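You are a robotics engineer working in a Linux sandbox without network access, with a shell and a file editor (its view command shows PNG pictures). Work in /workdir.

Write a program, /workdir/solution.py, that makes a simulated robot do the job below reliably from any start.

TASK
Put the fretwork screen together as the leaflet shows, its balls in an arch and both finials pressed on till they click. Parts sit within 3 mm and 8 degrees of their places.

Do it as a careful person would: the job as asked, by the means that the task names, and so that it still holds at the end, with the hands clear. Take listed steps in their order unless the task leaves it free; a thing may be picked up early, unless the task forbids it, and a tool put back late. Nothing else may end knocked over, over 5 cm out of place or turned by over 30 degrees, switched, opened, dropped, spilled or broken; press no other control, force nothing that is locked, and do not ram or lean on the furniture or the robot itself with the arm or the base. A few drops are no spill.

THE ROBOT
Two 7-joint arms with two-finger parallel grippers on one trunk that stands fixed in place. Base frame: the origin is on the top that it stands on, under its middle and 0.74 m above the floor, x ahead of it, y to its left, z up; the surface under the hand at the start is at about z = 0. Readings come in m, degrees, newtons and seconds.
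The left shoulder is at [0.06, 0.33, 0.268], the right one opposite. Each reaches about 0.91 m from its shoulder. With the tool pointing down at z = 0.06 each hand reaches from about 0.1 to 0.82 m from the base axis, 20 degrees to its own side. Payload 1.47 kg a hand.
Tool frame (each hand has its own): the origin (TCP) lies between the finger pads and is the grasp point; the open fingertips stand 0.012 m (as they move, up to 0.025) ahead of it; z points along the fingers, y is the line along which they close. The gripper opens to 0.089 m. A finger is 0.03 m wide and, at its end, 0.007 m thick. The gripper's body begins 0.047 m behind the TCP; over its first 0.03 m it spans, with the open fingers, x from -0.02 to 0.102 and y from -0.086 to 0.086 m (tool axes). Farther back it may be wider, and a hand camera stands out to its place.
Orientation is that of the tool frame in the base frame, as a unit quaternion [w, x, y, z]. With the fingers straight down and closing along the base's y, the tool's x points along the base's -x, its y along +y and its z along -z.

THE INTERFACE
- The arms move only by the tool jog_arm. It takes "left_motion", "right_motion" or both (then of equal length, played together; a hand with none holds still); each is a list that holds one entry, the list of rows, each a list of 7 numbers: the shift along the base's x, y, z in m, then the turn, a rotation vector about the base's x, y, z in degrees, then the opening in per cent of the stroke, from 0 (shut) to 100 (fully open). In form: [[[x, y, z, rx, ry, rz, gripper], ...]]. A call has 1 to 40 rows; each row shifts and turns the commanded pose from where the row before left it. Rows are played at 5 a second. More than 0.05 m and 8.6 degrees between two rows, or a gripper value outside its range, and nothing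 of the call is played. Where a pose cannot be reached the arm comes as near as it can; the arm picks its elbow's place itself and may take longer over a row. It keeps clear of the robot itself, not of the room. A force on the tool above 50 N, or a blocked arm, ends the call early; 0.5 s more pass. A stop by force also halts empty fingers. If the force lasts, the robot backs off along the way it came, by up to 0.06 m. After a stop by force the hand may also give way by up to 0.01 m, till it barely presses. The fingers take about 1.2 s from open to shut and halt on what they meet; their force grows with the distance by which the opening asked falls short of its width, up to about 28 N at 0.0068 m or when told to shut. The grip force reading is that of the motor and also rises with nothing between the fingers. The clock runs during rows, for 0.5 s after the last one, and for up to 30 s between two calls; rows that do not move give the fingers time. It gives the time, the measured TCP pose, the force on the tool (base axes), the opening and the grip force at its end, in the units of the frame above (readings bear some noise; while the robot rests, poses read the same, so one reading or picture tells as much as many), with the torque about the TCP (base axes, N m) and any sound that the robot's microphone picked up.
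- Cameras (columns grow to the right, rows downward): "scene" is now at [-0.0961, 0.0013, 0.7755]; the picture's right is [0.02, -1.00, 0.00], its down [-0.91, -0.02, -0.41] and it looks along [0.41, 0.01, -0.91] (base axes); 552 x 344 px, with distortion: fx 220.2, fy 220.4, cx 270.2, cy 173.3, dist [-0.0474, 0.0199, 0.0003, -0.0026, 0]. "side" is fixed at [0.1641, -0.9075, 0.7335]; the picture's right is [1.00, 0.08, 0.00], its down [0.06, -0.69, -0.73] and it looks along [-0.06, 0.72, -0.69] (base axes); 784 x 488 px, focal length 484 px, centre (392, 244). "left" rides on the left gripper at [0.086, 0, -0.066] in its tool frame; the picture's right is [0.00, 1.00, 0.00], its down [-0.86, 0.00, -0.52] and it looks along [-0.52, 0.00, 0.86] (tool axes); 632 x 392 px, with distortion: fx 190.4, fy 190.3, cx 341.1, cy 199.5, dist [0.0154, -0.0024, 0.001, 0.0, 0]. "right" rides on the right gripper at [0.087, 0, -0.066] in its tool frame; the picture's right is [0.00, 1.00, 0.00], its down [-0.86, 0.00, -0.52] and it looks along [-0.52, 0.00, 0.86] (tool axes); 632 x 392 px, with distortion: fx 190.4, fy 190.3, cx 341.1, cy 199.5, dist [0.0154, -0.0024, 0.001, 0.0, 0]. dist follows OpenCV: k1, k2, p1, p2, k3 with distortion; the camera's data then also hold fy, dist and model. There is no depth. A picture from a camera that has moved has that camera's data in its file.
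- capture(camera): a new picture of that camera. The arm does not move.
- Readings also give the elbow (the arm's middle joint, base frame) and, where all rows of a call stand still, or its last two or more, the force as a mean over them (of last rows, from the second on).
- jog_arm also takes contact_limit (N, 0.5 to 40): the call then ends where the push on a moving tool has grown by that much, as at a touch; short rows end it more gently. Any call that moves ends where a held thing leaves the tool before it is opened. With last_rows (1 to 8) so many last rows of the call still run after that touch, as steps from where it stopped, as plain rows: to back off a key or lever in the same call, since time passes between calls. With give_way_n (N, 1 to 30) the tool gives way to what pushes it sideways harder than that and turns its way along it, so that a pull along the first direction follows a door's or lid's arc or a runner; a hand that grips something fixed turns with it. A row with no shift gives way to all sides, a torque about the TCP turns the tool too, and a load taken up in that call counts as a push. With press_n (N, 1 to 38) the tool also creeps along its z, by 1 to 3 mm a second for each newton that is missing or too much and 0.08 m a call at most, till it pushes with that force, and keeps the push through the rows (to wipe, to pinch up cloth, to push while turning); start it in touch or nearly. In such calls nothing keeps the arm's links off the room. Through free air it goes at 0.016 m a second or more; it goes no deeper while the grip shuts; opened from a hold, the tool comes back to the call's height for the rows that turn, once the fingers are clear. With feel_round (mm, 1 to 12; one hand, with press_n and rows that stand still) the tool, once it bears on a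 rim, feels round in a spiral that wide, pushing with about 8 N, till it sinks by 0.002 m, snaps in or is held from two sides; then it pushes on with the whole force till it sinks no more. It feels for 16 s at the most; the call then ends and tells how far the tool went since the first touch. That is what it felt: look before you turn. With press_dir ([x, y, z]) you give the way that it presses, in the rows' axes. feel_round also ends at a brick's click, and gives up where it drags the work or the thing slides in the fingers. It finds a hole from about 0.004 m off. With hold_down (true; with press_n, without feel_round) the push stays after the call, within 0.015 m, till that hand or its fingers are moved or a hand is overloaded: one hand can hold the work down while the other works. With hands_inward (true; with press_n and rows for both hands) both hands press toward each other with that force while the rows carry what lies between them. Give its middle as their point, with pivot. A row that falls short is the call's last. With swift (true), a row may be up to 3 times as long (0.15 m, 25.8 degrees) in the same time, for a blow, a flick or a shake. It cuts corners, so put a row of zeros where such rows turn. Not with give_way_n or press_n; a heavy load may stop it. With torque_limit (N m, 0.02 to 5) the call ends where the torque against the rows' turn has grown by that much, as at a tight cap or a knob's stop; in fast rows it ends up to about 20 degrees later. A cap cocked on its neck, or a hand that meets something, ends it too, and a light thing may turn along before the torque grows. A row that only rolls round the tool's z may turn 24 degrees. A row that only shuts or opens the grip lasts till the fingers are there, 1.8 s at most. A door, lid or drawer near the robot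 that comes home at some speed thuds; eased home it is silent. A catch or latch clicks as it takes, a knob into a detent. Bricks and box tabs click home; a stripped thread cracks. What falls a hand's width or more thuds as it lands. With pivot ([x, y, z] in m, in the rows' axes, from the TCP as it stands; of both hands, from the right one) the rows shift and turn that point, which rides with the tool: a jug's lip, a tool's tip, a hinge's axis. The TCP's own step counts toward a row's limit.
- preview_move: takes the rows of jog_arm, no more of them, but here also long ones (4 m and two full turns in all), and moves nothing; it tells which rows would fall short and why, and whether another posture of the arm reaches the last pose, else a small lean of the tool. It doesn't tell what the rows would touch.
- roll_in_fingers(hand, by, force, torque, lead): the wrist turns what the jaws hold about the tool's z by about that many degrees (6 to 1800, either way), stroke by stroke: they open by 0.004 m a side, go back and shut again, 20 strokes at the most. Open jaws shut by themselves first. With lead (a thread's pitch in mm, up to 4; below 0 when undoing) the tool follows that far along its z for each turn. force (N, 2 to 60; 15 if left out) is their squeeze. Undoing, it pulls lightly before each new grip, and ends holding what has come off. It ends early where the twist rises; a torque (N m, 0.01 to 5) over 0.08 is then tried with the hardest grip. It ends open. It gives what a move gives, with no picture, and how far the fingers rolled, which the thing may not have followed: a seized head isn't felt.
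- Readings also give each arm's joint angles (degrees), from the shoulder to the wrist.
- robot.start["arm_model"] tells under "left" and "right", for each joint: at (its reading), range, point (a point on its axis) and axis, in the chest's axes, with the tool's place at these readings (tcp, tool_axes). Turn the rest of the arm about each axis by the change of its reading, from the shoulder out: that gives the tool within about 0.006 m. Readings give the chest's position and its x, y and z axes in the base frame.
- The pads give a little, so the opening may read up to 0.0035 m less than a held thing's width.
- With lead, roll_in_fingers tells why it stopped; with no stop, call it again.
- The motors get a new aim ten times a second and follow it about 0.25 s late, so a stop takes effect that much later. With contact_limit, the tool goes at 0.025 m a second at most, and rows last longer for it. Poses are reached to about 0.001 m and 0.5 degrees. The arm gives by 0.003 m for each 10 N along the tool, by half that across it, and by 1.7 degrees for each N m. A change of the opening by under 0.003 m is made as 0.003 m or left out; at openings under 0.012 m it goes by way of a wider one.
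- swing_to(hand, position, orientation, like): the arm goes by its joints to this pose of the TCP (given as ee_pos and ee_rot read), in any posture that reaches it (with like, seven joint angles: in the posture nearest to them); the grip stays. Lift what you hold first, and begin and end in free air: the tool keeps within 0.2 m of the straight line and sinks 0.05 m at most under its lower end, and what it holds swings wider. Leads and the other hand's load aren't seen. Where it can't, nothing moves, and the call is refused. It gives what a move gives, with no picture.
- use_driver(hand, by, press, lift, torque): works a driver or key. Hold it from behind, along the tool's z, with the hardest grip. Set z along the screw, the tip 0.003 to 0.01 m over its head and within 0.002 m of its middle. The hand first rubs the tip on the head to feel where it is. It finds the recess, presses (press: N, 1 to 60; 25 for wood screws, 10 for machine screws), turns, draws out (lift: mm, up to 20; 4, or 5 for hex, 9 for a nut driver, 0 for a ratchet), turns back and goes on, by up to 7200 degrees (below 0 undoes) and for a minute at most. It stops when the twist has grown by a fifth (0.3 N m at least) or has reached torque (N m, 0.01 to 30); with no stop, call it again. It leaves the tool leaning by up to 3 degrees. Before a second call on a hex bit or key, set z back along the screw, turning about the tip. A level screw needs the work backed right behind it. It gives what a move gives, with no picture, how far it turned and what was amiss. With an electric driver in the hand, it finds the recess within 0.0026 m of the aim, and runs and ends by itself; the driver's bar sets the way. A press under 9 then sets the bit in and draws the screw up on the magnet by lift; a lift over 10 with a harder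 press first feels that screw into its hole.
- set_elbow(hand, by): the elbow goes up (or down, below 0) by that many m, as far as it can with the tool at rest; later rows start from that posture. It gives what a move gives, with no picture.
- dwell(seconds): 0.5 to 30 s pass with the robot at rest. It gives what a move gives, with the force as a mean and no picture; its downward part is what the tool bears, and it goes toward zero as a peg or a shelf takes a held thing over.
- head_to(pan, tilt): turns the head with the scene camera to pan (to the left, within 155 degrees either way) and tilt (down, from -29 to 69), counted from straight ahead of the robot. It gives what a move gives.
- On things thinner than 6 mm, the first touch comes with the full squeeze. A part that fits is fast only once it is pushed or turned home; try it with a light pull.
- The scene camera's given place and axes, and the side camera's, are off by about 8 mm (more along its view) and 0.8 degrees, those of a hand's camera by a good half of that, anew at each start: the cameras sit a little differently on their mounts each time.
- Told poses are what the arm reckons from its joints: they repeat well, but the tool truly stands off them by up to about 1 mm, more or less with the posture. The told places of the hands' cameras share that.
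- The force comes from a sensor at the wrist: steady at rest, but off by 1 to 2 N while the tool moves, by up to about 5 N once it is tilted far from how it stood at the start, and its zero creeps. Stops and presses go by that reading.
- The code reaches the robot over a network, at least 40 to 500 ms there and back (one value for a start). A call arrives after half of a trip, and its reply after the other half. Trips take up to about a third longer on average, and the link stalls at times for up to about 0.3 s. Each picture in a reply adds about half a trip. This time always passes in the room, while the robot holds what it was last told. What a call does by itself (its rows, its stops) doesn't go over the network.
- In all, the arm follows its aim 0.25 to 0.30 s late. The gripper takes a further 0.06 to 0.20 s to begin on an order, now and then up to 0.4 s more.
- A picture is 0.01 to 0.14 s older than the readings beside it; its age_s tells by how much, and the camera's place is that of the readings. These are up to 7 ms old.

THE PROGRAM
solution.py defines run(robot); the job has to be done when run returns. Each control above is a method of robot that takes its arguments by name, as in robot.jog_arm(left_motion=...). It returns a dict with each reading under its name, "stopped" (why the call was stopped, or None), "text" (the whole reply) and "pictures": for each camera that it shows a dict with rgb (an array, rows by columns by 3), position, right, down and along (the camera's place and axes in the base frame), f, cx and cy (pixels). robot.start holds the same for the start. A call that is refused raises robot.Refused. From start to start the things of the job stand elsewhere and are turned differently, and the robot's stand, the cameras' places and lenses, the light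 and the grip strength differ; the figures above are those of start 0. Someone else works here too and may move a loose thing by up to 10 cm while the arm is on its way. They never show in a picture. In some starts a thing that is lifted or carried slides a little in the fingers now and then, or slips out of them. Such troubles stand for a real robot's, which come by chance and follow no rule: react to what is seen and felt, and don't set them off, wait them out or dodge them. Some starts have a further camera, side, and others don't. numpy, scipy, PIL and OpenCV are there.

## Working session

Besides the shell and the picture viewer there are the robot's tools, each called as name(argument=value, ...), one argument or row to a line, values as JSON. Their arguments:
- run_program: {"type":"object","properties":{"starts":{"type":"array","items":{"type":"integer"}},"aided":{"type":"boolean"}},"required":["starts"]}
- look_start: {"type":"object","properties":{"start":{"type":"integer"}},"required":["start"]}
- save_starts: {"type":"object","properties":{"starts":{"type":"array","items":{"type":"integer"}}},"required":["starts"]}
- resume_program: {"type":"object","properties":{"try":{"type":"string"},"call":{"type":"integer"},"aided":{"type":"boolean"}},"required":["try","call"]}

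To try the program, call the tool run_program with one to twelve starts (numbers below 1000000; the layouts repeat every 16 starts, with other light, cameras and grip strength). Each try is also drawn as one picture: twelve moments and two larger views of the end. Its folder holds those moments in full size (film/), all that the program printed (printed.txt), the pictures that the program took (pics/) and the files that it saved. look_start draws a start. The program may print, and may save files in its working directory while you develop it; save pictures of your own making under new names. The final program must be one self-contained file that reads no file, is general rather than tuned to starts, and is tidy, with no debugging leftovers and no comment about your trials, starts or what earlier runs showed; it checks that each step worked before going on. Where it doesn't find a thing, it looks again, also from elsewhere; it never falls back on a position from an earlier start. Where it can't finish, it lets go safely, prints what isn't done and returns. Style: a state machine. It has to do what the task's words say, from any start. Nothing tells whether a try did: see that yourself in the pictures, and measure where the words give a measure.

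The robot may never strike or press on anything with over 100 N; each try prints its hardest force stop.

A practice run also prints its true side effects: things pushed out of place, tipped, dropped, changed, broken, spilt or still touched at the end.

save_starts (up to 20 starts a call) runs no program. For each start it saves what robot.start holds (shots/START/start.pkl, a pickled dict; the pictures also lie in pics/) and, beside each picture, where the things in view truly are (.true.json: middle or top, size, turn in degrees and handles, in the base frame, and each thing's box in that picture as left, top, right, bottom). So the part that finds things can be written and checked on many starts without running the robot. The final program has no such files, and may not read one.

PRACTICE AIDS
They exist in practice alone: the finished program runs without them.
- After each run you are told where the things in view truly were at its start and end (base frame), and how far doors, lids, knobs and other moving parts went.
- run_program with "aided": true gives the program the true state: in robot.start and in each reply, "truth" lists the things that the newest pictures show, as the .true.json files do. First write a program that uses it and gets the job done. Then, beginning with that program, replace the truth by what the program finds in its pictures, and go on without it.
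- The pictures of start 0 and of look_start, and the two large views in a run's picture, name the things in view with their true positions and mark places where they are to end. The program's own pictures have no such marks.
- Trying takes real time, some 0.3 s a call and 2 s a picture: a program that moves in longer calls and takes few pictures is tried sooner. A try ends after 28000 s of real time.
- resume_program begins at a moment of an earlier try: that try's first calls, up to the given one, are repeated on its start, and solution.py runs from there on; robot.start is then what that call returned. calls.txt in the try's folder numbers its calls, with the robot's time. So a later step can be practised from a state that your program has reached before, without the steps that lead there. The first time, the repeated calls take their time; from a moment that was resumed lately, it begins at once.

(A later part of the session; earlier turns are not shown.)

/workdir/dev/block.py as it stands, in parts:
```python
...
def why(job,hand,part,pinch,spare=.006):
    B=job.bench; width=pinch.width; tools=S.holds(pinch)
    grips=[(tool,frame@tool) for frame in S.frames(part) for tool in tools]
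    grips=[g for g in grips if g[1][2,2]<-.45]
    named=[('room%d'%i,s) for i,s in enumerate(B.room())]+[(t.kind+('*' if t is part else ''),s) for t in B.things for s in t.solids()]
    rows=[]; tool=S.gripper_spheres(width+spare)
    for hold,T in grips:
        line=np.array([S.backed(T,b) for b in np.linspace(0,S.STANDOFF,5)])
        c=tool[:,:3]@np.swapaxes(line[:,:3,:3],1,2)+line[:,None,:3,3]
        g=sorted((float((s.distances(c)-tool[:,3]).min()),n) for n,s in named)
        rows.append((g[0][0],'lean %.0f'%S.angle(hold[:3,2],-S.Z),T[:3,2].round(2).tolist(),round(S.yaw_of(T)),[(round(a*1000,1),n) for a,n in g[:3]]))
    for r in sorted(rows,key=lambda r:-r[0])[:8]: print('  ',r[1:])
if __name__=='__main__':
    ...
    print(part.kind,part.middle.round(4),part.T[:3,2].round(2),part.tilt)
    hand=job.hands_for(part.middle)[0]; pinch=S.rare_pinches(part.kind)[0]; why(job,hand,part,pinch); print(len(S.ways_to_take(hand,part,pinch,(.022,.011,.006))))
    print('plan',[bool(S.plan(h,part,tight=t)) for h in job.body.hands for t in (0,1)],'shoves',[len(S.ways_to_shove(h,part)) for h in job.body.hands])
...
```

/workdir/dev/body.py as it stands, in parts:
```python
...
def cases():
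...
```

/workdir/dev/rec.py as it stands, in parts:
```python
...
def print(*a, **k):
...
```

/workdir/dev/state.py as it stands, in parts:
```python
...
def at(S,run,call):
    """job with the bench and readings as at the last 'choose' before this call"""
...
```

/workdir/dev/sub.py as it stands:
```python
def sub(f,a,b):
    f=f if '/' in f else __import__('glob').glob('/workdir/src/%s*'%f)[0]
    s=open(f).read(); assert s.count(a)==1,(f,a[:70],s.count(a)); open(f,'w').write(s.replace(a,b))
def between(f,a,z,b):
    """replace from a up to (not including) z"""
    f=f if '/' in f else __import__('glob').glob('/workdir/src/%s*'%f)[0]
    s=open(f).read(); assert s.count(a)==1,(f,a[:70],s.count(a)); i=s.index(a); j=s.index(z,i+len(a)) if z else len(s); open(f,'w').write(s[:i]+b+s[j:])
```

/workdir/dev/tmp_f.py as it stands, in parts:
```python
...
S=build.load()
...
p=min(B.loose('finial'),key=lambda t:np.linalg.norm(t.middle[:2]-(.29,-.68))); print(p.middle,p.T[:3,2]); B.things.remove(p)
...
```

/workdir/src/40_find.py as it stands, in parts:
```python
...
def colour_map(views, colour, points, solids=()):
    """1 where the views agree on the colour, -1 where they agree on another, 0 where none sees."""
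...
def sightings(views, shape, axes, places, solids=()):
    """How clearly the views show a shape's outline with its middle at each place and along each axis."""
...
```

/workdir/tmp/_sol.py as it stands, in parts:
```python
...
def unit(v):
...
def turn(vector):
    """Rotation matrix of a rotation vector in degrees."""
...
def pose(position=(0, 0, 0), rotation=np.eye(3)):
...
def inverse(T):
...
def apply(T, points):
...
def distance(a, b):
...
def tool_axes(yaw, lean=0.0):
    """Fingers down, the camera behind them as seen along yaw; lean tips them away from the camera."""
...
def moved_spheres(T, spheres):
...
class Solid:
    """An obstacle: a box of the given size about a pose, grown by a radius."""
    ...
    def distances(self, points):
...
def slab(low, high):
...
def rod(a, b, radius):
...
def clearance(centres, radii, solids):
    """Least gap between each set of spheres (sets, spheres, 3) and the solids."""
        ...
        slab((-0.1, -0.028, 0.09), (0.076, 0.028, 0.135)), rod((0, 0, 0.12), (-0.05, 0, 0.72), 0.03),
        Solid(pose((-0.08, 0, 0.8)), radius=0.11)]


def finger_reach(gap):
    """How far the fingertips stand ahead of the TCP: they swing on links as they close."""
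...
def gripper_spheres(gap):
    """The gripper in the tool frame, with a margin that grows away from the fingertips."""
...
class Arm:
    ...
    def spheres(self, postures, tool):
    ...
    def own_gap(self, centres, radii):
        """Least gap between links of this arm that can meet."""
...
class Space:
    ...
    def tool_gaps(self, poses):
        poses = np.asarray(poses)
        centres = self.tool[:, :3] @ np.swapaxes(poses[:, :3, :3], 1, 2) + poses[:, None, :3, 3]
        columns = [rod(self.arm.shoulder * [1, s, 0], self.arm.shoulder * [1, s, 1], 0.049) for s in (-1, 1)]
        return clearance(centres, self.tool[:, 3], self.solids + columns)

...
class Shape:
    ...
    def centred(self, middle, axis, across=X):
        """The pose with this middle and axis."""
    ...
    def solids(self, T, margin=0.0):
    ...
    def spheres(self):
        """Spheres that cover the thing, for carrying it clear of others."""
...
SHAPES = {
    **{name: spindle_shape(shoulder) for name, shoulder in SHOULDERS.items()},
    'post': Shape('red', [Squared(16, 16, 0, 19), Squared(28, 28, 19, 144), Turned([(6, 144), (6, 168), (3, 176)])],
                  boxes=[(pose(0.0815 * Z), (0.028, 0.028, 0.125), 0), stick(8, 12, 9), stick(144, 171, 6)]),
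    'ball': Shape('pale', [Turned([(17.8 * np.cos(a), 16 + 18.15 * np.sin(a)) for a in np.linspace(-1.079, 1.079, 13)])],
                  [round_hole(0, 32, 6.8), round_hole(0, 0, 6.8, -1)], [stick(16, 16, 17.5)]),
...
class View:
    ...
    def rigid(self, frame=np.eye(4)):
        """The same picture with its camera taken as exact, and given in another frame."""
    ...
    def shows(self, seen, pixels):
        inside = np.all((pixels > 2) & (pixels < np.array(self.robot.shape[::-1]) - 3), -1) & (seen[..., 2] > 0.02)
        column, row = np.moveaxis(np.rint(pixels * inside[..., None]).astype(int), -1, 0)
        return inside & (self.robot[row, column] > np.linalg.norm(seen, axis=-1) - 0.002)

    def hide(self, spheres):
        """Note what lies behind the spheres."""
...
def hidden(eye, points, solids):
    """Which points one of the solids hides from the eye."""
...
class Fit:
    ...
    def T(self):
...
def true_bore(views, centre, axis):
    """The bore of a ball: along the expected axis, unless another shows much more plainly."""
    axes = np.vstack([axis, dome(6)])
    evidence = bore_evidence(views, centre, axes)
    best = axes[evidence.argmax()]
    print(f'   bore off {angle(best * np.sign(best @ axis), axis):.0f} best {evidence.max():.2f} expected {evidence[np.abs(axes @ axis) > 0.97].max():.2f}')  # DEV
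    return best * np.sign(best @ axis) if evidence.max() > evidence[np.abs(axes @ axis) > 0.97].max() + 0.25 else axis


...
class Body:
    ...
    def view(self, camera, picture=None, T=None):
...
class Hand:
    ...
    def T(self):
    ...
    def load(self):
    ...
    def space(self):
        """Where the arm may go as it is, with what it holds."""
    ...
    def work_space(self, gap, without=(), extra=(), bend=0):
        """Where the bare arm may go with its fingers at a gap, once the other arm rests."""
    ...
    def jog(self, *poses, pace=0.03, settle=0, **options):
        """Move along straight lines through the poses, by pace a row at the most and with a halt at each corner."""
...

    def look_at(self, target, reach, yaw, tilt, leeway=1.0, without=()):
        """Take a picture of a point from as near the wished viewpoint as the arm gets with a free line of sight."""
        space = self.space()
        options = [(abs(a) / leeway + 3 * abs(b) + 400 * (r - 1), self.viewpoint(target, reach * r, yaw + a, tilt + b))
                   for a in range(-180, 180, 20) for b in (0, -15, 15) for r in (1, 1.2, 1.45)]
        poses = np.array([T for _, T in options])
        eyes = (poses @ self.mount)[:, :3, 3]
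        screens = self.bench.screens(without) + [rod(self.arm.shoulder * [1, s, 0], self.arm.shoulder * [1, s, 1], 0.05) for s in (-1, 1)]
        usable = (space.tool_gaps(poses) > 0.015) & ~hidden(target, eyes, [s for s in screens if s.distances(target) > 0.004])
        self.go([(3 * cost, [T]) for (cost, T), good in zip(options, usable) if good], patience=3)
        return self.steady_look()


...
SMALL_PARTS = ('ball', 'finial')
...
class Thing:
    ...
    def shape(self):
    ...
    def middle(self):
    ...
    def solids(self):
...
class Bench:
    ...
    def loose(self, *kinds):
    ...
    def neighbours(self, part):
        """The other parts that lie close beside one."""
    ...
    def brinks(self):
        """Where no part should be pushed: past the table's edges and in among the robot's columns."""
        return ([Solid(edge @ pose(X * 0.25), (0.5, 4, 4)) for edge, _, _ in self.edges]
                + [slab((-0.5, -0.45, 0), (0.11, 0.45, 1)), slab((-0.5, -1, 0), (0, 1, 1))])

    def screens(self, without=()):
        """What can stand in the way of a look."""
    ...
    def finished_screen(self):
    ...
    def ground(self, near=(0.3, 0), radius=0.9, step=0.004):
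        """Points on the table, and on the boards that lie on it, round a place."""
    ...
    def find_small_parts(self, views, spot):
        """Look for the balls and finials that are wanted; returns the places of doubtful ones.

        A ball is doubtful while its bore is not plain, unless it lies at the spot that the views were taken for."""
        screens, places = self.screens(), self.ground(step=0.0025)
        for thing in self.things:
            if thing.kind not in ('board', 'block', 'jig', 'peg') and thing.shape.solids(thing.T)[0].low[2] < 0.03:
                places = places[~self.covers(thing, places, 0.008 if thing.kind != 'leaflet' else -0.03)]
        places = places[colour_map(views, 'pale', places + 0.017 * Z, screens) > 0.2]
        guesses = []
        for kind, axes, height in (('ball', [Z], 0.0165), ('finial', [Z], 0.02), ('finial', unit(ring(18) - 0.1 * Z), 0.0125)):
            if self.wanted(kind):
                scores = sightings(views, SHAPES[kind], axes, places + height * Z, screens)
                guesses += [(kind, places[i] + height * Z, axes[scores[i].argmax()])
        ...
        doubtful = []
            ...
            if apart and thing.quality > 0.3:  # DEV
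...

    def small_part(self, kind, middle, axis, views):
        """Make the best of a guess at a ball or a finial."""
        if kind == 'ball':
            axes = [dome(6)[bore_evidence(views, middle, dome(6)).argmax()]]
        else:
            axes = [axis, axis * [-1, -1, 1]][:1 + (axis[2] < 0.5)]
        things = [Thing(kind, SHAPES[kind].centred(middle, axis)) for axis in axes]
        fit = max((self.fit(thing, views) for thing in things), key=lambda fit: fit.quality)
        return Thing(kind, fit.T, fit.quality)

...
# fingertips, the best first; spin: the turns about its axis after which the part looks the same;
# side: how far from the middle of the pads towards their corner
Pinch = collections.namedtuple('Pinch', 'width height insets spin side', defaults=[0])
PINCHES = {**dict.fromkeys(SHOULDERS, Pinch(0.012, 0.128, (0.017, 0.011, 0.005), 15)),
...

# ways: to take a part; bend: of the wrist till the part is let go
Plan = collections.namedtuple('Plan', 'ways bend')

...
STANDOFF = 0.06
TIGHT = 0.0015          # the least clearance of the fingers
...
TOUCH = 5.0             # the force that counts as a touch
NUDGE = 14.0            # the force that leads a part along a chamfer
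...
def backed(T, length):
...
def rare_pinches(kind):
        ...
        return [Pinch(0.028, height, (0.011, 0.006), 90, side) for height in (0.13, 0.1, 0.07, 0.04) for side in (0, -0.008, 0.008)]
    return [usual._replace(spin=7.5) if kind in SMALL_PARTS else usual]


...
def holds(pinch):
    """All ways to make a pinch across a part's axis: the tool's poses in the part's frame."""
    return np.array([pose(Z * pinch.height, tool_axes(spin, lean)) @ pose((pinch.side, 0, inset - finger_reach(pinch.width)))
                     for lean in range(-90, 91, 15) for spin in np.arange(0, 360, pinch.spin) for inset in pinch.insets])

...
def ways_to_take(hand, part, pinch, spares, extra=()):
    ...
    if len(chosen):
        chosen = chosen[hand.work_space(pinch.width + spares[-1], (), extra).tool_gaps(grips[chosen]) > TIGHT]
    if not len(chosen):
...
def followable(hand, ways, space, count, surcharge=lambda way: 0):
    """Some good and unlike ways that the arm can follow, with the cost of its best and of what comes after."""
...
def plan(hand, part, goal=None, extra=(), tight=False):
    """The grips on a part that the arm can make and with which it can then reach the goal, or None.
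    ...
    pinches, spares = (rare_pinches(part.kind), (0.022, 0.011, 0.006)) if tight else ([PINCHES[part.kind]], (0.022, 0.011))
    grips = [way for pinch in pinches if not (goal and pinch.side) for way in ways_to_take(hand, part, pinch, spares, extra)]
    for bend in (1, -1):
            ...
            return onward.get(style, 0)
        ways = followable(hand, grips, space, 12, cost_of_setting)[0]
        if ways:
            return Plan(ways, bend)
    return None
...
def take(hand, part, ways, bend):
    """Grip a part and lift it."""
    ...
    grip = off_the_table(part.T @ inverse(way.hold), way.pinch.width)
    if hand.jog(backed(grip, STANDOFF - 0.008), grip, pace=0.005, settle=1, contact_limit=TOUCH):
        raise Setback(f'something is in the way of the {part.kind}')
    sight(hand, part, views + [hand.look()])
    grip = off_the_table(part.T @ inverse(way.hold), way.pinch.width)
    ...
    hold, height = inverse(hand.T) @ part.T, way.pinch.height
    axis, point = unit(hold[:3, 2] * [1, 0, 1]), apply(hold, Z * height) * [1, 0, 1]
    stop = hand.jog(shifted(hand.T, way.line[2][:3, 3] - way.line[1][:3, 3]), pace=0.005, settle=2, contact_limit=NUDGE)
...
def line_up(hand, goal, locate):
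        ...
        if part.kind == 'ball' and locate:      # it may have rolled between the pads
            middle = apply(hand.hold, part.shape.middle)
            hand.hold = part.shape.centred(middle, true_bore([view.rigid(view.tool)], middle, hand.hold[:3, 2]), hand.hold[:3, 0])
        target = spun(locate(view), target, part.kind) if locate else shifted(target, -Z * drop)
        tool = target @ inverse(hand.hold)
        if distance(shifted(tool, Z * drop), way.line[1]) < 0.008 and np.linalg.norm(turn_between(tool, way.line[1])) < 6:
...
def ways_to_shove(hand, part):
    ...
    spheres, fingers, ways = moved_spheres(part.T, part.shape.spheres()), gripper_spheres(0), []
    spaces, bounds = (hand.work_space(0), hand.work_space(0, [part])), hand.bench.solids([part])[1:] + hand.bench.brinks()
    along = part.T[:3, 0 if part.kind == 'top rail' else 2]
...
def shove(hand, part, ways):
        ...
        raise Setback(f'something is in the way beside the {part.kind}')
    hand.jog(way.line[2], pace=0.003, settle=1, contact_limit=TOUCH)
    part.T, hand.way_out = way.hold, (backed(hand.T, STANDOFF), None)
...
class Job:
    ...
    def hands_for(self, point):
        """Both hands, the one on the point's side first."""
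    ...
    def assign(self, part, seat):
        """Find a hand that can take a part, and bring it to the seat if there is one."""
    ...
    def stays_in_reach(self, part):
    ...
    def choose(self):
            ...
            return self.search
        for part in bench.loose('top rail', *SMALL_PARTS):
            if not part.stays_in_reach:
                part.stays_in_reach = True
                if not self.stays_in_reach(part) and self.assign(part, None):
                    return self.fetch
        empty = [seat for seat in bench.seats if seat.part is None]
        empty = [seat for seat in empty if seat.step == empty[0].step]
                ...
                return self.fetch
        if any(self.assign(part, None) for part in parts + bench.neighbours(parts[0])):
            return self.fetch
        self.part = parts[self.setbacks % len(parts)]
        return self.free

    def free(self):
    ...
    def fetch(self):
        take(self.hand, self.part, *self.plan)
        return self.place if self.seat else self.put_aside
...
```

```bash
cd /workdir/dev; cat >> tmp_f.py <<'EOF'
print(np.round(S.colour_map(views,'pale',P*[1,1,0]+.017*S.Z,B.screens()).reshape(13,-1),1)[3:10])
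G=B.ground(step=.0025); G=G[np.linalg.norm(G[:,:2]-p.middle[:2],axis=1)<.03]; G=G[S.colour_map(views,'pale',G+.017*S.Z,B.screens())>.2]
sc=S.sightings(views,S.SHAPES['finial'],axes,G+.0125*S.Z,B.screens()); i=sc.max(1).argmax(); print(G[i],sc[i].round(2))
EOF
python3 tmp_f.py | tail -9; sed -n 1,200p ../src/40_find.py | grep -A22 "^def colour_votes"
```

```text
   small finial [ 0.2187 -0.287   0.0121] 93 0.38
[[-0.3 -0.7 -1.  -1.  -1.  -0.9 -0.3  0.1 -0.  -0.3 -0.3 -0.6]
 [-0.3 -0.5 -0.9 -1.  -1.  -0.8 -0.2  0.2  0.2 -0.1 -0.3 -0.4]
 [-0.3 -0.2 -0.4 -0.9 -0.9 -0.6 -0.1  0.2  0.3  0.2 -0.3 -0.3]
 [-0.3  0.   0.3 -0.2 -0.5 -0.3 -0.1  0.2  0.3  0.3 -0.2 -0.3]
 [-0.3  0.   0.7  0.5  0.   0.   0.1  0.3  0.4  0.3  0.1 -0.3]
 [-0.4 -0.   0.8  0.8  0.4  0.3  0.3  0.5  0.7  0.5  0.3 -0.3]
 [-0.4 -0.2  0.8  0.9  0.6  0.4  0.4  0.6  0.8  0.6  0.3 -0.1]]
[ 0.2975 -0.68    0.    ] [ 0.33  0.29  0.18  0.03 -0.06 -0.07 -0.01  0.02  0.07  0.19  0.25  0.16  0.04  0.06  0.04  0.02  0.11  0.14]
def colour_votes(views, colour, points, solids=()):
    """How many views show the colour at each point, and how many show the point at all."""
    votes, counts = np.zeros((2,) + points.shape[:-1])
    for view in views:
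        pixels, shown = view.project(points)
        if len(solids):
            shown &= ~hidden(view.eye, points.reshape(-1, 3), solids).reshape(shown.shape)
        votes += shown * sample(view.masks[colour], pixels)
        counts += shown
    return votes, counts


def colour_map(views, colour, points, solids=()):
    """1 where the views agree on the colour, -1 where they agree on another, 0 where none sees."""
    votes, counts = colour_votes(views, colour, points, solids)
    return ((2 * votes - counts) / np.maximum(counts, 1)).astype(np.float32)


def table_edges(views):
    """The far, left and right edge, each as a pose whose x points off the table, and whether it is a wall."""
    best = (-np.inf, None)
    for tilt in range(-5, 6):
        total, edges = 0, []
```

```bash
cd /workdir/dev; sed -n 1,30p ../src/00_head.py; grep -n -A14 "^def clearance\|^def rod\|^def sphere_gap" ../src/00_head.py; grep -n "shoulder \* \[1" ../src/*.py | cut -c1-80
```

```text
"""Assemble the fretwork screen: spindles, posts, balls, top rail, finials.

Everything is found in pictures by fitting the parts' known shapes.  Moves are planned against a
model of the arms and of what has been seen.  The job is a state machine (class Job): each part is
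found, taken, measured in the fingers, set in under force control and checked by eye.
Units are metres, degrees and newtons; poses are 4 x 4 matrices in the base frame.
"""
import collections
import copy
import functools
import itertools

import cv2
import numpy as np
from scipy.optimize import linear_sum_assignment
from scipy.sparse.csgraph import dijkstra
from scipy.spatial.transform import Rotation

X, Y, Z = np.eye(3)


class Setback(Exception):
    """A step did not work; the state machine decides what to do next."""


# ----------------------------------------------------------------------------- geometry

def unit(v):
    v = np.asarray(v, float)
    return v / np.maximum(np.linalg.norm(v, axis=-1, keepdims=True), 1e-12)
144:def rod(a, b, radius):
145-    a, b = np.array(a, float), np.array(b, float)
146-    return Solid(axis_pose((a + b) / 2, b - a), (0, 0, np.linalg.norm(b - a)), radius)
147-
148-
149-FAR = 0.04      # clearances beyond this are all the same
150-
151-
152:def clearance(centres, radii, solids):
153-    """Least gap between each set of spheres (sets, spheres, 3) and the solids."""
154-    gaps = np.full(centres.shape[:2], FAR)
155-    low, high = centres.min(0) - radii[:, None] - FAR, centres.max(0) + radii[:, None] + FAR
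156-    for solid in solids:
157-        near = np.flatnonzero(np.all((low < solid.high) & (high > solid.low), 1))
158-        if len(near):
159-            gaps[:, near] = np.minimum(gaps[:, near], solid.distances(centres[:, near]) - radii[near])
160-    return gaps.min(1)
161-
162-
163:def sphere_gap(a, radii_a, b, radii_b):
164-    """Least gap between sets of spheres a and b, set by set."""
165-    squares = (a * a).sum(-1)[..., :, None] + (b * b).sum(-1)[..., None, :] - 2 * a @ np.swapaxes(b, -1, -2)
166-    return (np.sqrt(np.maximum(squares, 0)) - radii_a[:, None] - radii_b).min((-1, -2))
../src/10_arm.py:172:        columns = [rod(self.arm.shoulder * [1, s, 0], self.
../src/50_hand.py:285:        screens = self.bench.screens(without) + [rod(self.
```

```bash
cd /workdir/dev; python3 - <<'EOF'
from sub import *
sub('10',"""        Solid(pose((-0.08, 0, 0.8)), radius=0.11)]
""","""        Solid(pose((-0.08, 0, 0.8)), radius=0.11)]
COLUMNS = [rod((0.076, y, 0.055), (0.076, y, top), radius)     # that carry the arms, as wide as the controller takes them
           for y in (-0.33, 0.33) for top, radius in ((0.07, 0.068), (0.268, 0.058))]
""")
sub('10',"""        columns = [rod(self.arm.shoulder * [1, s, 0], self.arm.shoulder * [1, s, 1], 0.049) for s in (-1, 1)]
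        return clearance(centres, self.tool[:, 3], self.solids + columns)""","""        return clearance(centres, self.tool[:, 3], self.solids + COLUMNS)""")
sub('50',"""        screens = self.bench.screens(without) + [rod(self.arm.shoulder * [1, s, 0], self.arm.shoulder * [1, s, 1], 0.05) for s in (-1, 1)]
        usable = (space.tool_gaps(poses) > 0.015) & ~hidden(target, eyes, [s for s in screens if s.distances(target) > 0.004])""",
"""        screens = [solid for solid in self.bench.screens() + COLUMNS if solid.distances(target) > 0.004]
        usable = (space.tool_gaps(poses) > 0.015) & ~hidden(target, eyes, screens)""")
sub('50',"def look_at(self, target, reach, yaw, tilt, leeway=1.0, without=()):","def look_at(self, target, reach, yaw, tilt):")
sub('50',"options = [(abs(a) / leeway + 3","options = [(abs(a) + 3")
EOF
grep -n "look_at" ../src/*.py | cut -c1-100
cat > body5.py <<'EOF'
from body import *
out=[]
for c in cases():
    tool=S.gripper_spheres(.03); P=S.moved_spheres(c['T'],tool); g=S.clearance(P[None,:,:3],P[:,3],S.COLUMNS)[0]
    if np.isfinite(c['q']).all():
        a=c['h'].arm; cen,rad=a.spheres(c['q'],tool); m=np.flatnonzero(a.link_of>=3)
        out.append((g,S.clearance(cen[:,m],rad[m],S.COLUMNS)[0],a.own_gap(cen,rad)[0]-.006))
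out=np.array(out); print(len(out),np.percentile(out[:,0],[0,10,25,50,75,90,95]).round(3)); print(out[out[:,0]>.008].round(3).tolist())
EOF
python3 body5.py
```

```text
../src/50_hand.py:278:    def look_at(self, target, reach, yaw, tilt):
../src/80_job.py:50:                views.append(hand.look_at(*viewpoint))
295 [-0.015 -0.006 -0.001  0.002  0.005  0.021  0.04 ]
[[0.015, 0.027, 0.011], [0.04, -0.02, -0.019], [0.04, -0.007, -0.026], [0.04, 0.04, 0.127], [0.04, 0.011, 0.013], [0.04, 0.04, 0.038], [0.04, 0.004, -0.021], [0.009, 0.034, 0.0], [0.013, 0.04, 0.023], [0.04, 0.04, 0.052], [0.03, 0.012, -0.02], [0.022, 0.04, 0.023], [0.04, 0.04, 0.054], [0.012, 0.04, 0.015], [0.011, -0.007, -0.007], [0.04, -0.019, -0.027], [0.04, 0.04, 0.02], [0.012, 0.04, 0.015], [0.04, -0.02, -0.007], [0.04, -0.017, -0.013], [0.015, 0.027, -0.003], [0.04, 0.04, 0.057], [0.04, 0.04, 0.115], [0.008, 0.04, 0.021], [0.04, -0.024, -0.022], [0.009, -0.005, -0.002], [0.014, 0.04, 0.018], [0.04, -0.02, -0.02], [0.013, -0.01, -0.002], [0.027, 0.04, 0.025], [0.04, 0.04, 0.06], [0.028, 0.007, -0.014], [0.04, 0.04, 0.066], [0.021, -0.007, -0.001], [0.011, -0.015, -0.01], [0.019, -0.009, -0.002], [0.01, -0.005, -0.004], [0.012, 0.04, 0.011], [0.027, -0.003, 0.009], [0.04, 0.04, 0.051], [0.04, 0.003, 0.015], [0.04, 0.005, 0.02], [0.04, 0.04, 0.064], [0.014, 0.001, -0.0], [0.04, -0.0, 0.014], [0.04, -0.009, -0.003], [0.021, -0.001, -0.007]]
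```

```bash
cd /workdir/dev; python3 - <<'EOF'
from sub import *
# free pinches
sub('70',"""# side: how far from the middle of the pads towards their corner
Pinch = collections.namedtuple('Pinch', 'width height insets spin side', defaults=[0])""",
"""# side: how far from the middle of the pads towards their corner; roll: how far off square to the axis
Pinch = collections.namedtuple('Pinch', 'width height insets spin side roll', defaults=[0, 0])""")
sub('70',"""    return [usual._replace(spin=7.5) if kind in SMALL_PARTS else usual]
""","""    if kind == 'ball':
        return [usual._replace(roll=roll) for roll in (0, -20, 20, -40, 40, 90)]
    if kind == 'finial':
        return [usual._replace(spin=7.5)] + [Pinch(0.04, 0.02, (0.008, 0.006), 180, 0, roll) for roll in (-90, 90)]
    return [usual]
""")
sub('70',"""    \"\"\"All ways to make a pinch across a part's axis: the tool's poses in the part's frame.\"\"\"
    return np.array([pose(Z * pinch.height, tool_axes(spin, lean)) @ pose((pinch.side, 0, inset - finger_reach(pinch.width)))
                     for lean in range(-90, 91, 15) for spin in np.arange(0, 360, pinch.spin) for inset in pinch.insets])""",
"""    \"\"\"All ways to make a pinch: the tool's poses in the part's frame.\"\"\"
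    return np.array([pose(Z * pinch.height, turn(Z * spin) @ turn(X * pinch.roll) @ tool_axes(0, lean))
                     @ pose((pinch.side, 0, inset - finger_reach(pinch.width)))
                     for lean in range(-90, 91, 15) for spin in np.arange(0, 360, pinch.spin) for inset in pinch.insets])""")
sub('70',"for pinch in pinches if not (goal and pinch.side) for way","for pinch in pinches if not (goal and (pinch.side or pinch.roll)) for way")
sub('70',"""    axis, point = unit(hold[:3, 2] * [1, 0, 1]), apply(hold, Z * height) * [1, 0, 1]""",
"""    axis, point = unit(hold[:3, 2] * [1, bool(way.pinch.roll), 1]), apply(hold, Z * height) * [1, 0, 1]""")
sub('70',"""    if hand.jog(backed(grip, STANDOFF - 0.008), grip, pace=0.005, settle=1, contact_limit=TOUCH):
        raise""","""    hand.jog(backed(grip, STANDOFF - 0.008), grip, pace=0.005, settle=1, contact_limit=TOUCH)
    if distance(hand.T, grip) > 0.004:
        raise""")
sub('70',"""# ways: to take a part; bend: of the wrist till the part is let go
Plan = collections.namedtuple('Plan', 'ways bend')""","""# ways: to take a part; bend: of the wrist till the part is let go; cost: of the best way
Plan = collections.namedtuple('Plan', 'ways bend cost')""")
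sub('70',"""        ways = followable(hand, grips, space, 12, cost_of_setting)[0]
        if ways:
            return Plan(ways, bend)""","""        ways, cost = followable(hand, grips, space, 12, cost_of_setting)
        if ways:
            return Plan(ways, bend, cost)""")
sub('80',"take(self.hand, self.part, *self.plan)","take(self.hand, self.part, self.plan.ways, self.plan.bend)")
sub('70',"""            middle = apply(hand.hold, part.shape.middle)
            hand.hold = part.shape.centred(middle, true_bore([view.rigid(view.tool)], middle, hand.hold[:3, 2]), hand.hold[:3, 0])
""","""            middle = apply(hand.hold, part.shape.middle)
            rolled = part.shape.centred(middle, true_bore([view.rigid(view.tool)], middle, hand.hold[:3, 2]), hand.hold[:3, 0])
            part.T, hand.hold = part.T @ inverse(hand.hold) @ rolled, rolled
""")
sub('40',"if evidence.max() > evidence[np.abs(axes @ axis) > 0.97].max() + 0.25 else axis","if evidence.max() > max(evidence[np.abs(axes @ axis) > 0.97].max() + 0.25, 0.55) else axis")
sub('70',"hand.bench.solids([part])[1:] + hand.bench.brinks()","hand.bench.solids([part])[1:] + hand.bench.brinks()")
sub('60',"""        return ([Solid(edge @ pose(X * 0.25), (0.5, 4, 4)) for edge, _, _ in self.edges]
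                + [slab((-0.5, -0.45, 0), (0.11, 0.45, 1)), slab((-0.5, -1, 0), (0, 1, 1))])""",
"""        return ([Solid(edge @ pose(X * 0.25), (0.5, 4, 4)) for edge, _, _ in self.edges]
                + [slab((-0.5, -0.33, 0), (0.09, 0.33, 1)), slab((-0.5, -1, 0), (0, 1, 1))]
                + [Solid(pose(column.T[:3, 3] * [1, 1, 0]), radius=0.11) for column in COLUMNS[::2]])""")
sub('70',"    hand.jog(way.line[2], pace=0.003, settle=1, contact_limit=TOUCH)","    hand.jog(way.line[2], pace=0.003, settle=1, contact_limit=NUDGE)")
sub('60',"""        places = places[colour_map(views, 'pale', places + 0.017 * Z, screens) > 0.2]
""","""        pale = places[colour_map(views, 'pale', places + 0.017 * Z, screens) > 0.2]
        places = places[KDTree(pale).query(places, distance_upper_bound=0.008)[0] < 1]
""")
sub('00',"from scipy.spatial.transform","from scipy.spatial import KDTree\nfrom scipy.spatial.transform")
sub('50',"""                    return i
        raise""","""                    return i
                self.failures.append(line[1])
        raise""")
EOF
python3 tmp_f.py 2>&1 | grep small | head -4; python3 -c "
from scipy.spatial import KDTree; import numpy as np
print(KDTree(np.zeros((0,3))).query(np.zeros((2,3)),distance_upper_bound=.1)); print(KDTree(np.zeros((2,3))).query(np.zeros((0,3)),distance_upper_bound=.1))"
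cat > costs.py <<'EOF'
"""plan costs of all small parts with the finished screen"""
from state import *
import time
S=build.load()
for run in sys.argv[1:]:
    job=at(S,run,79); B=job.bench; out=[]
    for p in B.loose('top rail',*S.SMALL_PARTS):
        hands=job.hands_for(p.middle); t=time.time()
        a=[S.plan(h,p,extra=B.finished_screen()) for h in hands]; c=min([x.cost for x in a if x],default=np.inf)
        s='%s(%.2f,%.2f)%.0f'%(p.kind[0],*p.middle[:2],c)
        if c>200:
            b=[min([x.cost for x in (S.plan(h,p,tight=tt) for h in hands) if x],default=np.inf) for tt in(0,1)]; s+='[now %.0f tight %.0f %.0fs]'%(*b,time.time()-t)
        out.append(s)
    print(run,' '.join(out),flush=True)
EOF
(python3 costs.py 024_start1 024_start5 025_start3 025_start8 025_start10 & python3 costs.py 025_start11 025_start12 025_start13 025_start14 025_start15; wait)
```

```text
   small finial [0.4126 0.1202 0.0127] 95 0.79
   small finial [ 0.2908 -0.6815  0.0123] 95 0.69
   small finial [0.3056 0.0846 0.0455] 3 0.61
   small finial [0.3044 0.1476 0.0387] 92 0.58
(array([inf, inf]), array([0, 0]))
(array([], dtype=float64), array([], dtype=int64))
024_start1 t(0.27,-0.04)inf[now 102 tight 102 0s] f(0.35,-0.49)inf[now inf tight 287 0s] b(0.33,-0.29)200[now 200 tight 200 3s] b(0.19,-0.58)153 f(0.15,-0.24)inf[now 251 tight 251 0s] b(0.12,-0.45)189 b(0.12,-0.55)158 b(0.21,-0.45)158
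024_start5 t(0.30,-0.11)67 b(0.34,-0.42)153 b(0.34,-0.48)167 f(0.14,-0.55)inf[now inf tight inf 0s] b(0.18,-0.66)193 b(0.20,-0.37)258[now 162 tight 162 1s] b(0.11,-0.63)153 f(0.27,-0.67)264[now 271 tight 271 0s]
025_start3 t(0.26,-0.04)inf[now inf tight 248 0s] b(0.33,-0.44)190 b(0.12,-0.25)inf[now 232 tight 232 1s] f(0.11,-0.42)inf[now inf tight inf 0s] b(0.24,-0.58)168 b(0.26,-0.32)156 b(0.25,-0.49)155 f(0.13,-0.52)370[now 370 tight 370 0s]
025_start8 t(0.43,0.15)76 f(0.10,-0.13)inf[now 191 tight 191 0s] b(0.09,0.07)269[now 150 tight 151 2s] b(0.23,-0.20)142 b(0.17,-0.36)328[now 328 tight 255 1s] b(0.12,-0.25)inf[now 246 tight 261 1s] b(0.23,-0.49)167 f(0.32,-0.41)195
025_start10 t(0.32,-0.02)70 b(0.30,-0.24)157 b(0.33,-0.55)164 b(0.15,-0.58)170 b(0.17,-0.28)239[now 188 tight 188 2s] b(0.12,-0.50)191 f(0.13,-0.22)inf[now inf tight inf 0s] f(0.26,-0.52)237[now 237 tight 237 0s]Traceback (most recent call last):
  File "/workdir/dev/costs.py", line 6, in <module>
    job=at(S,run,79); B=job.bench; out=[]
  File "/workdir/dev/state.py", line 39, in at
    B.things=[]; B.edges=note[2]; B.surveyed=True
                         ~~~~^^^
TypeError: 'NoneType' object is not subscriptable
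```

```bash
cd /workdir/dev; python3 - <<'EOF'
from sub import *
sub('70',"hand.work_space(pinch.width + spares[-1], (), extra).tool_gaps(grips[chosen]) > TIGHT]","hand.work_space(pinch.width + spares[-1], [part] * bool(pinch.roll), extra).tool_gaps(grips[chosen]) > TIGHT]")
EOF
sed -i 's/job=at(S,run,79)/job=at(S,run,79 if run[-2:] not in ("11","15") else 105)/' costs.py
(python3 costs.py 024_start1 024_start5 025_start3 025_start10 & python3 costs.py 025_start11 025_start12 025_start13 025_start14 025_start15; wait)
```

```text
025_start11 t(0.31,-0.09)50 b(0.31,-0.32)163 b(0.32,-0.54)188 b(0.12,-0.42)inf[now inf tight 433 1s] b(0.11,-0.59)162 b(0.27,-0.68)164 f(0.11,-0.46)inf[now inf tight 295 0s] f(0.25,-0.62)233[now 233 tight 226 0s]
024_start1 t(0.27,-0.04)inf[now 102 tight 102 0s] f(0.35,-0.49)inf[now inf tight 277 0s] b(0.33,-0.29)200[now 200 tight 200 2s] b(0.19,-0.58)153 f(0.15,-0.24)inf[now 251 tight 251 0s] b(0.12,-0.45)189 b(0.12,-0.55)158 b(0.21,-0.45)158
025_start12 t(0.31,-0.15)50 b(0.33,-0.46)196 f(0.23,-0.66)169 b(0.34,-0.54)186 b(0.35,-0.65)160 b(0.14,-0.69)163 b(0.11,-0.61)155 f(0.09,-0.46)inf[now inf tight 327 0s]
024_start5 t(0.30,-0.11)67 b(0.34,-0.42)153 b(0.34,-0.48)167 f(0.14,-0.55)inf[now inf tight inf 0s] b(0.18,-0.66)193 b(0.20,-0.37)258[now 162 tight 162 1s] b(0.11,-0.63)153 f(0.27,-0.67)264[now 271 tight 271 0s]
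025_start13 t(0.26,-0.16)inf[now inf tight inf 0s] b(0.13,-0.19)253[now 249 tight 249 2s] b(0.34,-0.55)164 f(0.11,-0.47)301[now 301 tight 221 0s] f(0.35,-0.32)191 b(0.11,-0.62)167 b(0.25,-0.41)154 b(0.19,-0.58)163
025_start3 t(0.26,-0.04)inf[now inf tight 248 0s] b(0.33,-0.44)190 b(0.12,-0.25)inf[now 232 tight 232 1s] f(0.11,-0.42)inf[now inf tight inf 0s] b(0.24,-0.58)168 b(0.26,-0.32)156 b(0.25,-0.49)155 f(0.13,-0.52)370[now 370 tight 370 0s]
025_start14 t(0.30,0.00)69 b(0.25,-0.26)379[now 226 tight 240 2s] b(0.34,-0.54)167 b(0.33,-0.45)165 b(0.32,-0.35)192 b(0.24,-0.58)173 f(0.17,-0.58)183 f(0.24,-0.53)176
025_start10 t(0.32,-0.02)70 b(0.30,-0.24)157 b(0.33,-0.55)164 b(0.15,-0.58)170 b(0.17,-0.28)239[now 188 tight 188 2s] b(0.12,-0.50)191 f(0.13,-0.22)inf[now inf tight inf 0s] f(0.26,-0.52)237[now 237 tight 228 0s]
025_start15 t(0.28,0.14)inf[now 65 tight 65 0s] b(0.35,0.16)151 b(0.34,-0.21)162 b(0.26,-0.35)197 b(0.09,-0.06)296[now 174 tight 174 1s] b(0.10,-0.23)302[now 293 tight 338 2s] f(0.09,-0.17)291[now 291 tight 259 1s] f(0.22,-0.28)226[now 226 tight 226 0s]
```

```bash
cd /workdir/dev; sed -i "s/pinch=S.rare_pinches(part.kind)\[0\]; why(job,hand,part,pinch); print(len(S.ways_to_take(hand,part,pinch,(.022,.011,.006))))/pinch=S.rare_pinches(part.kind)[int(sys.argv[5])]; why(job,hand,part,pinch,float(sys.argv[6])); print(len(S.ways_to_take(hand,part,pinch,(.022,.011,.006))))/; s/+\[(t.kind+('\*'/+[('column',s) for s in S.COLUMNS]+[(t.kind+('*'/; s/\[:8\]: print/[:4]: print/" block.py; python3 block.py 024_start5 79 0.137 -0.551 1 0.011; python3 block.py 025_start3 79 0.114 -0.416 1 0.011;  python3 block.py 025_start3 79 0.114 -0.416 0 0.006; python3 block.py 025_start10 79 0.125 -0.224 1 0.011; python3 block.py 025_start10 79 0.125 -0.224 0 0.006; python3 block.py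 025_start13 79 0.26 -0.16 0 0.006;  python3 block.py 025_start11 105 0.116 -0.42 3 0.011
```

```text
finial [ 0.1374 -0.5501  0.0125] [ 0.25  0.97 -0.08] 94.51721886427346
   ('lean 90', [0.23, -0.14, -0.96], -13, [(0.2, 'board'), (1.9, 'finial*'), (2.2, 'room0')])
   ('lean 90', [-0.02, -0.08, -1.0], -14, [(0.2, 'board'), (2.2, 'finial*'), (3.1, 'room0')])
   ('lean 90', [-0.02, -0.08, -1.0], -14, [(0.2, 'board'), (2.2, 'finial*'), (3.1, 'room0')])
   ('lean 90', [-0.02, -0.08, -1.0], -14, [(0.1, 'board'), (1.9, 'finial*'), (5.1, 'room0')])
0
plan [False, False, False, False] shoves [420, 420]
[('board', [0.23, -0.51, 0.006]), ('peg', [0.19, -0.609, 0.017]), ('peg', [0.19, -0.543, 0.017]), ('peg', [0.19, -0.477, 0.017]), ('finial', [0.137, -0.55, 0.012]), ('ball', [0.185, -0.657, 0.016]), ('ball', [0.105, -0.635, 0.016])]
finial [ 0.1137 -0.416   0.0125] [-0.87  0.48 -0.14] 98.10518406583425
   ('lean 90', [0.43, 0.57, -0.7], 69, [(-4.4, 'room0'), (-1.1, 'column'), (1.9, 'finial*')])
   ('lean 90', [0.43, 0.57, -0.7], 69, [(-5.8, 'room0'), (-2.0, 'column'), (2.2, 'finial*')])
   ('lean 90', [0.48, 0.73, -0.5], 75, [(-6.0, 'room0'), (1.9, 'finial*'), (5.0, 'column')])
   ('lean 90', [0.48, 0.73, -0.5], 75, [(-6.9, 'room0'), (2.2, 'finial*'), (4.4, 'column')])
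0
plan [False, False, False, False] shoves [89, 89]
[('board', [0.229, -0.41, 0.006]), ('peg', [0.189, -0.509, 0.017]), ('peg', [0.189, -0.443, 0.017]), ('peg', [0.189, -0.377, 0.017]), ('peg', [0.189, -0.311, 0.017]), ('finial', [0.114, -0.416, 0.013]), ('finial', [0.129, -0.523, 0.012])]
finial [ 0.1137 -0.416   0.0125] [-0.87  0.48 -0.14] 98.10518406583425
   ('lean 90', [0.35, 0.38, -0.86], -29, [(-4.4, 'room0'), (-0.6, 'column'), (2.1, 'finial*')])
   ('lean 90', [0.35, 0.38, -0.86], 151, [(-4.4, 'room0'), (-0.6, 'column'), (2.1, 'finial*')])
   ('lean 90', [0.3, 0.27, -0.91], 151, [(-6.1, 'column'), (-2.2, 'room0'), (-0.2, 'column')])
   ('lean 90', [0.3, 0.27, -0.91], -29, [(-6.1, 'column'), (-2.2, 'room0'), (-0.2, 'column')])
0
plan [False, False, False, False] shoves [89, 89]
[('board', [0.229, -0.41, 0.006]), ('peg', [0.189, -0.509, 0.017]), ('peg', [0.189, -0.443, 0.017]), ('peg', [0.189, -0.377, 0.017]), ('peg', [0.189, -0.311, 0.017]), ('finial', [0.114, -0.416, 0.013]), ('finial', [0.129, -0.523, 0.012])]
finial [ 0.125  -0.2246  0.0121] [-0.26 -0.96 -0.13] 97.58443998214487
   ('lean 90', [-0.66, 0.27, -0.7], 172, [(-8.7, 'ball'), (-4.6, 'room0'), (-0.1, 'column')])
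   ('lean 90', [-0.66, 0.27, -0.7], 172, [(-10.1, 'ball'), (-6.0, 'room0'), (-1.1, 'column')])
   ('lean 90', [-0.45, 0.24, -0.86], 169, [(-12.8, 'column'), (-2.8, 'column'), (-2.4, 'room0')])
   ('lean 90', [-0.45, 0.24, -0.86], 169, [(-13.5, 'column'), (-4.1, 'room0'), (-3.5, 'column')])
0
plan [False, False, False, False] shoves [108, 108]
[('peg', [0.19, -0.311, 0.017]), ('ball', [0.174, -0.282, 0.029]), ('finial', [0.125, -0.225, 0.012])]
finial [ 0.125  -0.2246  0.0121] [-0.26 -0.96 -0.13] 97.58443998214487
   ('lean 90', [-0.45, 0.24, -0.86], 75, [(-4.7, 'room0'), (-1.5, 'bottom rail'), (2.1, 'finial*')])
   ('lean 90', [-0.34, 0.22, -0.92], 75, [(-6.3, 'column'), (-3.5, 'column'), (-2.6, 'room0')])
   ('lean 90', [-0.56, 0.26, -0.79], 75, [(-6.7, 'room0'), (-5.8, 'bottom rail'), (2.1, 'finial*')])
   ('lean 90', [-0.34, 0.22, -0.92], 75, [(-6.8, 'column'), (-5.4, 'room0'), (-5.3, 'column')])
0
plan [False, False, False, False] shoves [108, 108]
[('peg', [0.19, -0.311, 0.017]), ('ball', [0.174, -0.282, 0.029]), ('finial', [0.125, -0.225, 0.012])]
top rail [ 0.2569 -0.16    0.0089] [-0. -0.  1.] 0.05568889013096811
   ('lean 15', [-0.0, 0.26, -0.97], 90, [(-0.3, 'jig'), (2.5, 'room0'), (2.5, 'top rail*')])
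   ('lean 15', [-0.0, 0.26, -0.97], -90, [(-0.3, 'jig'), (2.5, 'room0'), (2.5, 'top rail*')])
   ('lean 0', [0.0, 0.0, -1.0], -90, [(-0.3, 'jig'), (2.5, 'top rail*'), (5.5, 'room0')])
   ('lean 0', [0.0, 0.0, -1.0], 90, [(-0.3, 'jig'), (2.5, 'top rail*'), (5.5, 'room0')])
0
plan [False, False, False, False] shoves [105, 105]
[('bottom rail', [0.19, -0.15, 0.015]), ('jig', [0.19, -0.15, 0.006]), ('top rail', [0.257, -0.16, 0.009])]
ball [ 0.1171 -0.4224  0.0164] [ 0.62 -0.62  0.48] 61.352259425790756
   ('lean 48', [-0.01, 0.33, -0.94], -94, [(5.3, 'ball*'), (6.6, 'room0'), (9.8, 'finial')])
   ('lean 42', [0.01, 0.57, -0.82], -95, [(3.5, 'ball'), (4.1, 'room0'), (5.3, 'ball*')])
   ('lean 48', [-0.01, 0.33, -0.94], -94, [(2.8, 'room0'), (5.4, 'ball*'), (8.9, 'column')])
   ('lean 48', [-0.13, 0.19, -0.97], -103, [(2.4, 'column'), (4.9, 'room0'), (5.3, 'ball*')])
13
plan [False, False, False, True] shoves [76, 76]
[('peg', [0.19, -0.478, 0.017]), ('peg', [0.19, -0.412, 0.017]), ('ball', [0.117, -0.422, 0.016]), ('finial', [0.11, -0.462, 0.012])]
```

```bash
cd /workdir/dev; python3 - <<'EOF'
from sub import *
sub('70',"""        return [usual._replace(spin=7.5)] + [Pinch(0.04, 0.02, (0.008, 0.006), 180, 0, roll) for roll in (-90, 90)]
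    return [usual]
""","""        return [pinch._replace(side=side) for side in (0, -0.008, 0.008)
                for pinch in [usual] + [Pinch(0.04, 0.02, (0.008, 0.006), 180, 0, roll) for roll in (-90, 90)]]
    return [usual, Pinch(0.036, 0.0155, (0.005, 0.002), 180)]
""")
sub('70',"""# ways: to take a part; bend: of the wrist till the part is let go; cost: of the best way
Plan = collections.namedtuple('Plan', 'ways bend cost')""","""# ways: to take a part; bend: of the wrist till the part is let go; cost: of the best way
Plan = collections.namedtuple('Plan', 'ways bend cost')""")
sub('80',"""        for part in bench.loose('top rail', *SMALL_PARTS):
            if not part.stays_in_reach:
                part.stays_in_reach = True
                if not self.stays_in_reach(part) and self.assign(part, None):
                    return self.fetch
""","""        for part in bench.loose('top rail', *SMALL_PARTS):
            part.stays_in_reach = part.stays_in_reach or self.stays_in_reach(part)
        cramped = [part for part in bench.loose('top rail', *SMALL_PARTS) if not part.stays_in_reach]
        if cramped:
            return self.make_room(cramped)
""")
sub('80',"""        if any(self.assign(part, None) for part in parts + bench.neighbours(parts[0])):
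            return self.fetch
        self.part = parts[self.setbacks % len(parts)]
        return self.free
""","""        return self.make_room(parts)

    def make_room(self, parts):
        \"\"\"Go on by moving one of some parts aside, or else what lies beside it.\"\"\"
        if any(self.assign(part, None) for part in parts + self.bench.neighbours(parts[0])):
            return self.fetch
        self.part = parts[self.setbacks % len(parts)]
        return self.free
""")
EOF
(python3 costs.py 024_start5 025_start3 025_start10 & python3 costs.py 025_start11 025_start12 025_start13; wait) | sed 's/ [bft]([-0-9.,]*)[0-9]*\( \|$\)/ /g; s/ [bft]([-0-9.,]*)[0-9]*\( \|$\)/ /g'; python3 flow.py 025_start13 400 530 | cut -c1-250
```

```text
025_start11 b(0.12,-0.42)inf[now inf tight 433 1s] f(0.11,-0.46)inf[now inf tight 295 0s] f(0.25,-0.62)233[now 233 tight 226 1s]
024_start5 f(0.14,-0.55)inf[now inf tight 380 0s] b(0.20,-0.37)258[now 162 tight 162 1s] f(0.27,-0.67)264[now 271 tight 271 0s]
025_start12 b(0.34,-0.54)186 f(0.09,-0.46)inf[now inf tight 446 0s]
025_start3 t(0.26,-0.04)inf[now inf tight 169 0s] b(0.12,-0.25)inf[now 232 tight 232 1s] f(0.11,-0.42)inf[now inf tight inf 0s] f(0.13,-0.52)370[now 370 tight 370 0s]
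025_start13 t(0.26,-0.16)inf[now inf tight 155 0s] b(0.13,-0.19)253[now 249 tight 249 2s] f(0.11,-0.47)301[now 301 tight 221 0s] b(0.19,-0.58)163
025_start10 b(0.15,-0.58)170 b(0.17,-0.28)239[now 188 tight 188 2s] f(0.13,-0.22)inf[now inf tight inf 0s] f(0.26,-0.52)237[now 237 tight 228 1s]

411 free | shove top rail right cost 328 from [0.257 -0.16 0.009] by [0.02 -0.035 0.] z [-0.61 -0.35 -0.71]
418 search
431 free | shove top rail right cost 295 from [0.257 -0.16 0.009] by [0.035 -0.02 0.] z [-0.61 0.35 -0.71]
438 search
449 fetch | take top rail right lean 0 cost 93 opening 0.058 z [0. -0. -1.] yaw -90 q [154. 50. -114. 162. 56. 59. 83.]
460 place | swing refused [89. -22. -48. 124. 19. 56. 114.] | swing refused [75. -25. -38. 138. 9. 73. 134.]
481 fetch | take finial right lean 90 cost 254 opening 0.048 z [-0.09 0.03 -1.] yaw 164 q [76. -62. -76. 153. -59. 73. -118.]
492 place
506 press | heard snap
521 fetch | take finial right lean 75 cost 289 opening 0.048 z [-0.07 0.37 -0.93] yaw 101 q [-21. -45. -60. 164. -34. 72. -146.] | Setback: the finial did not come up
```

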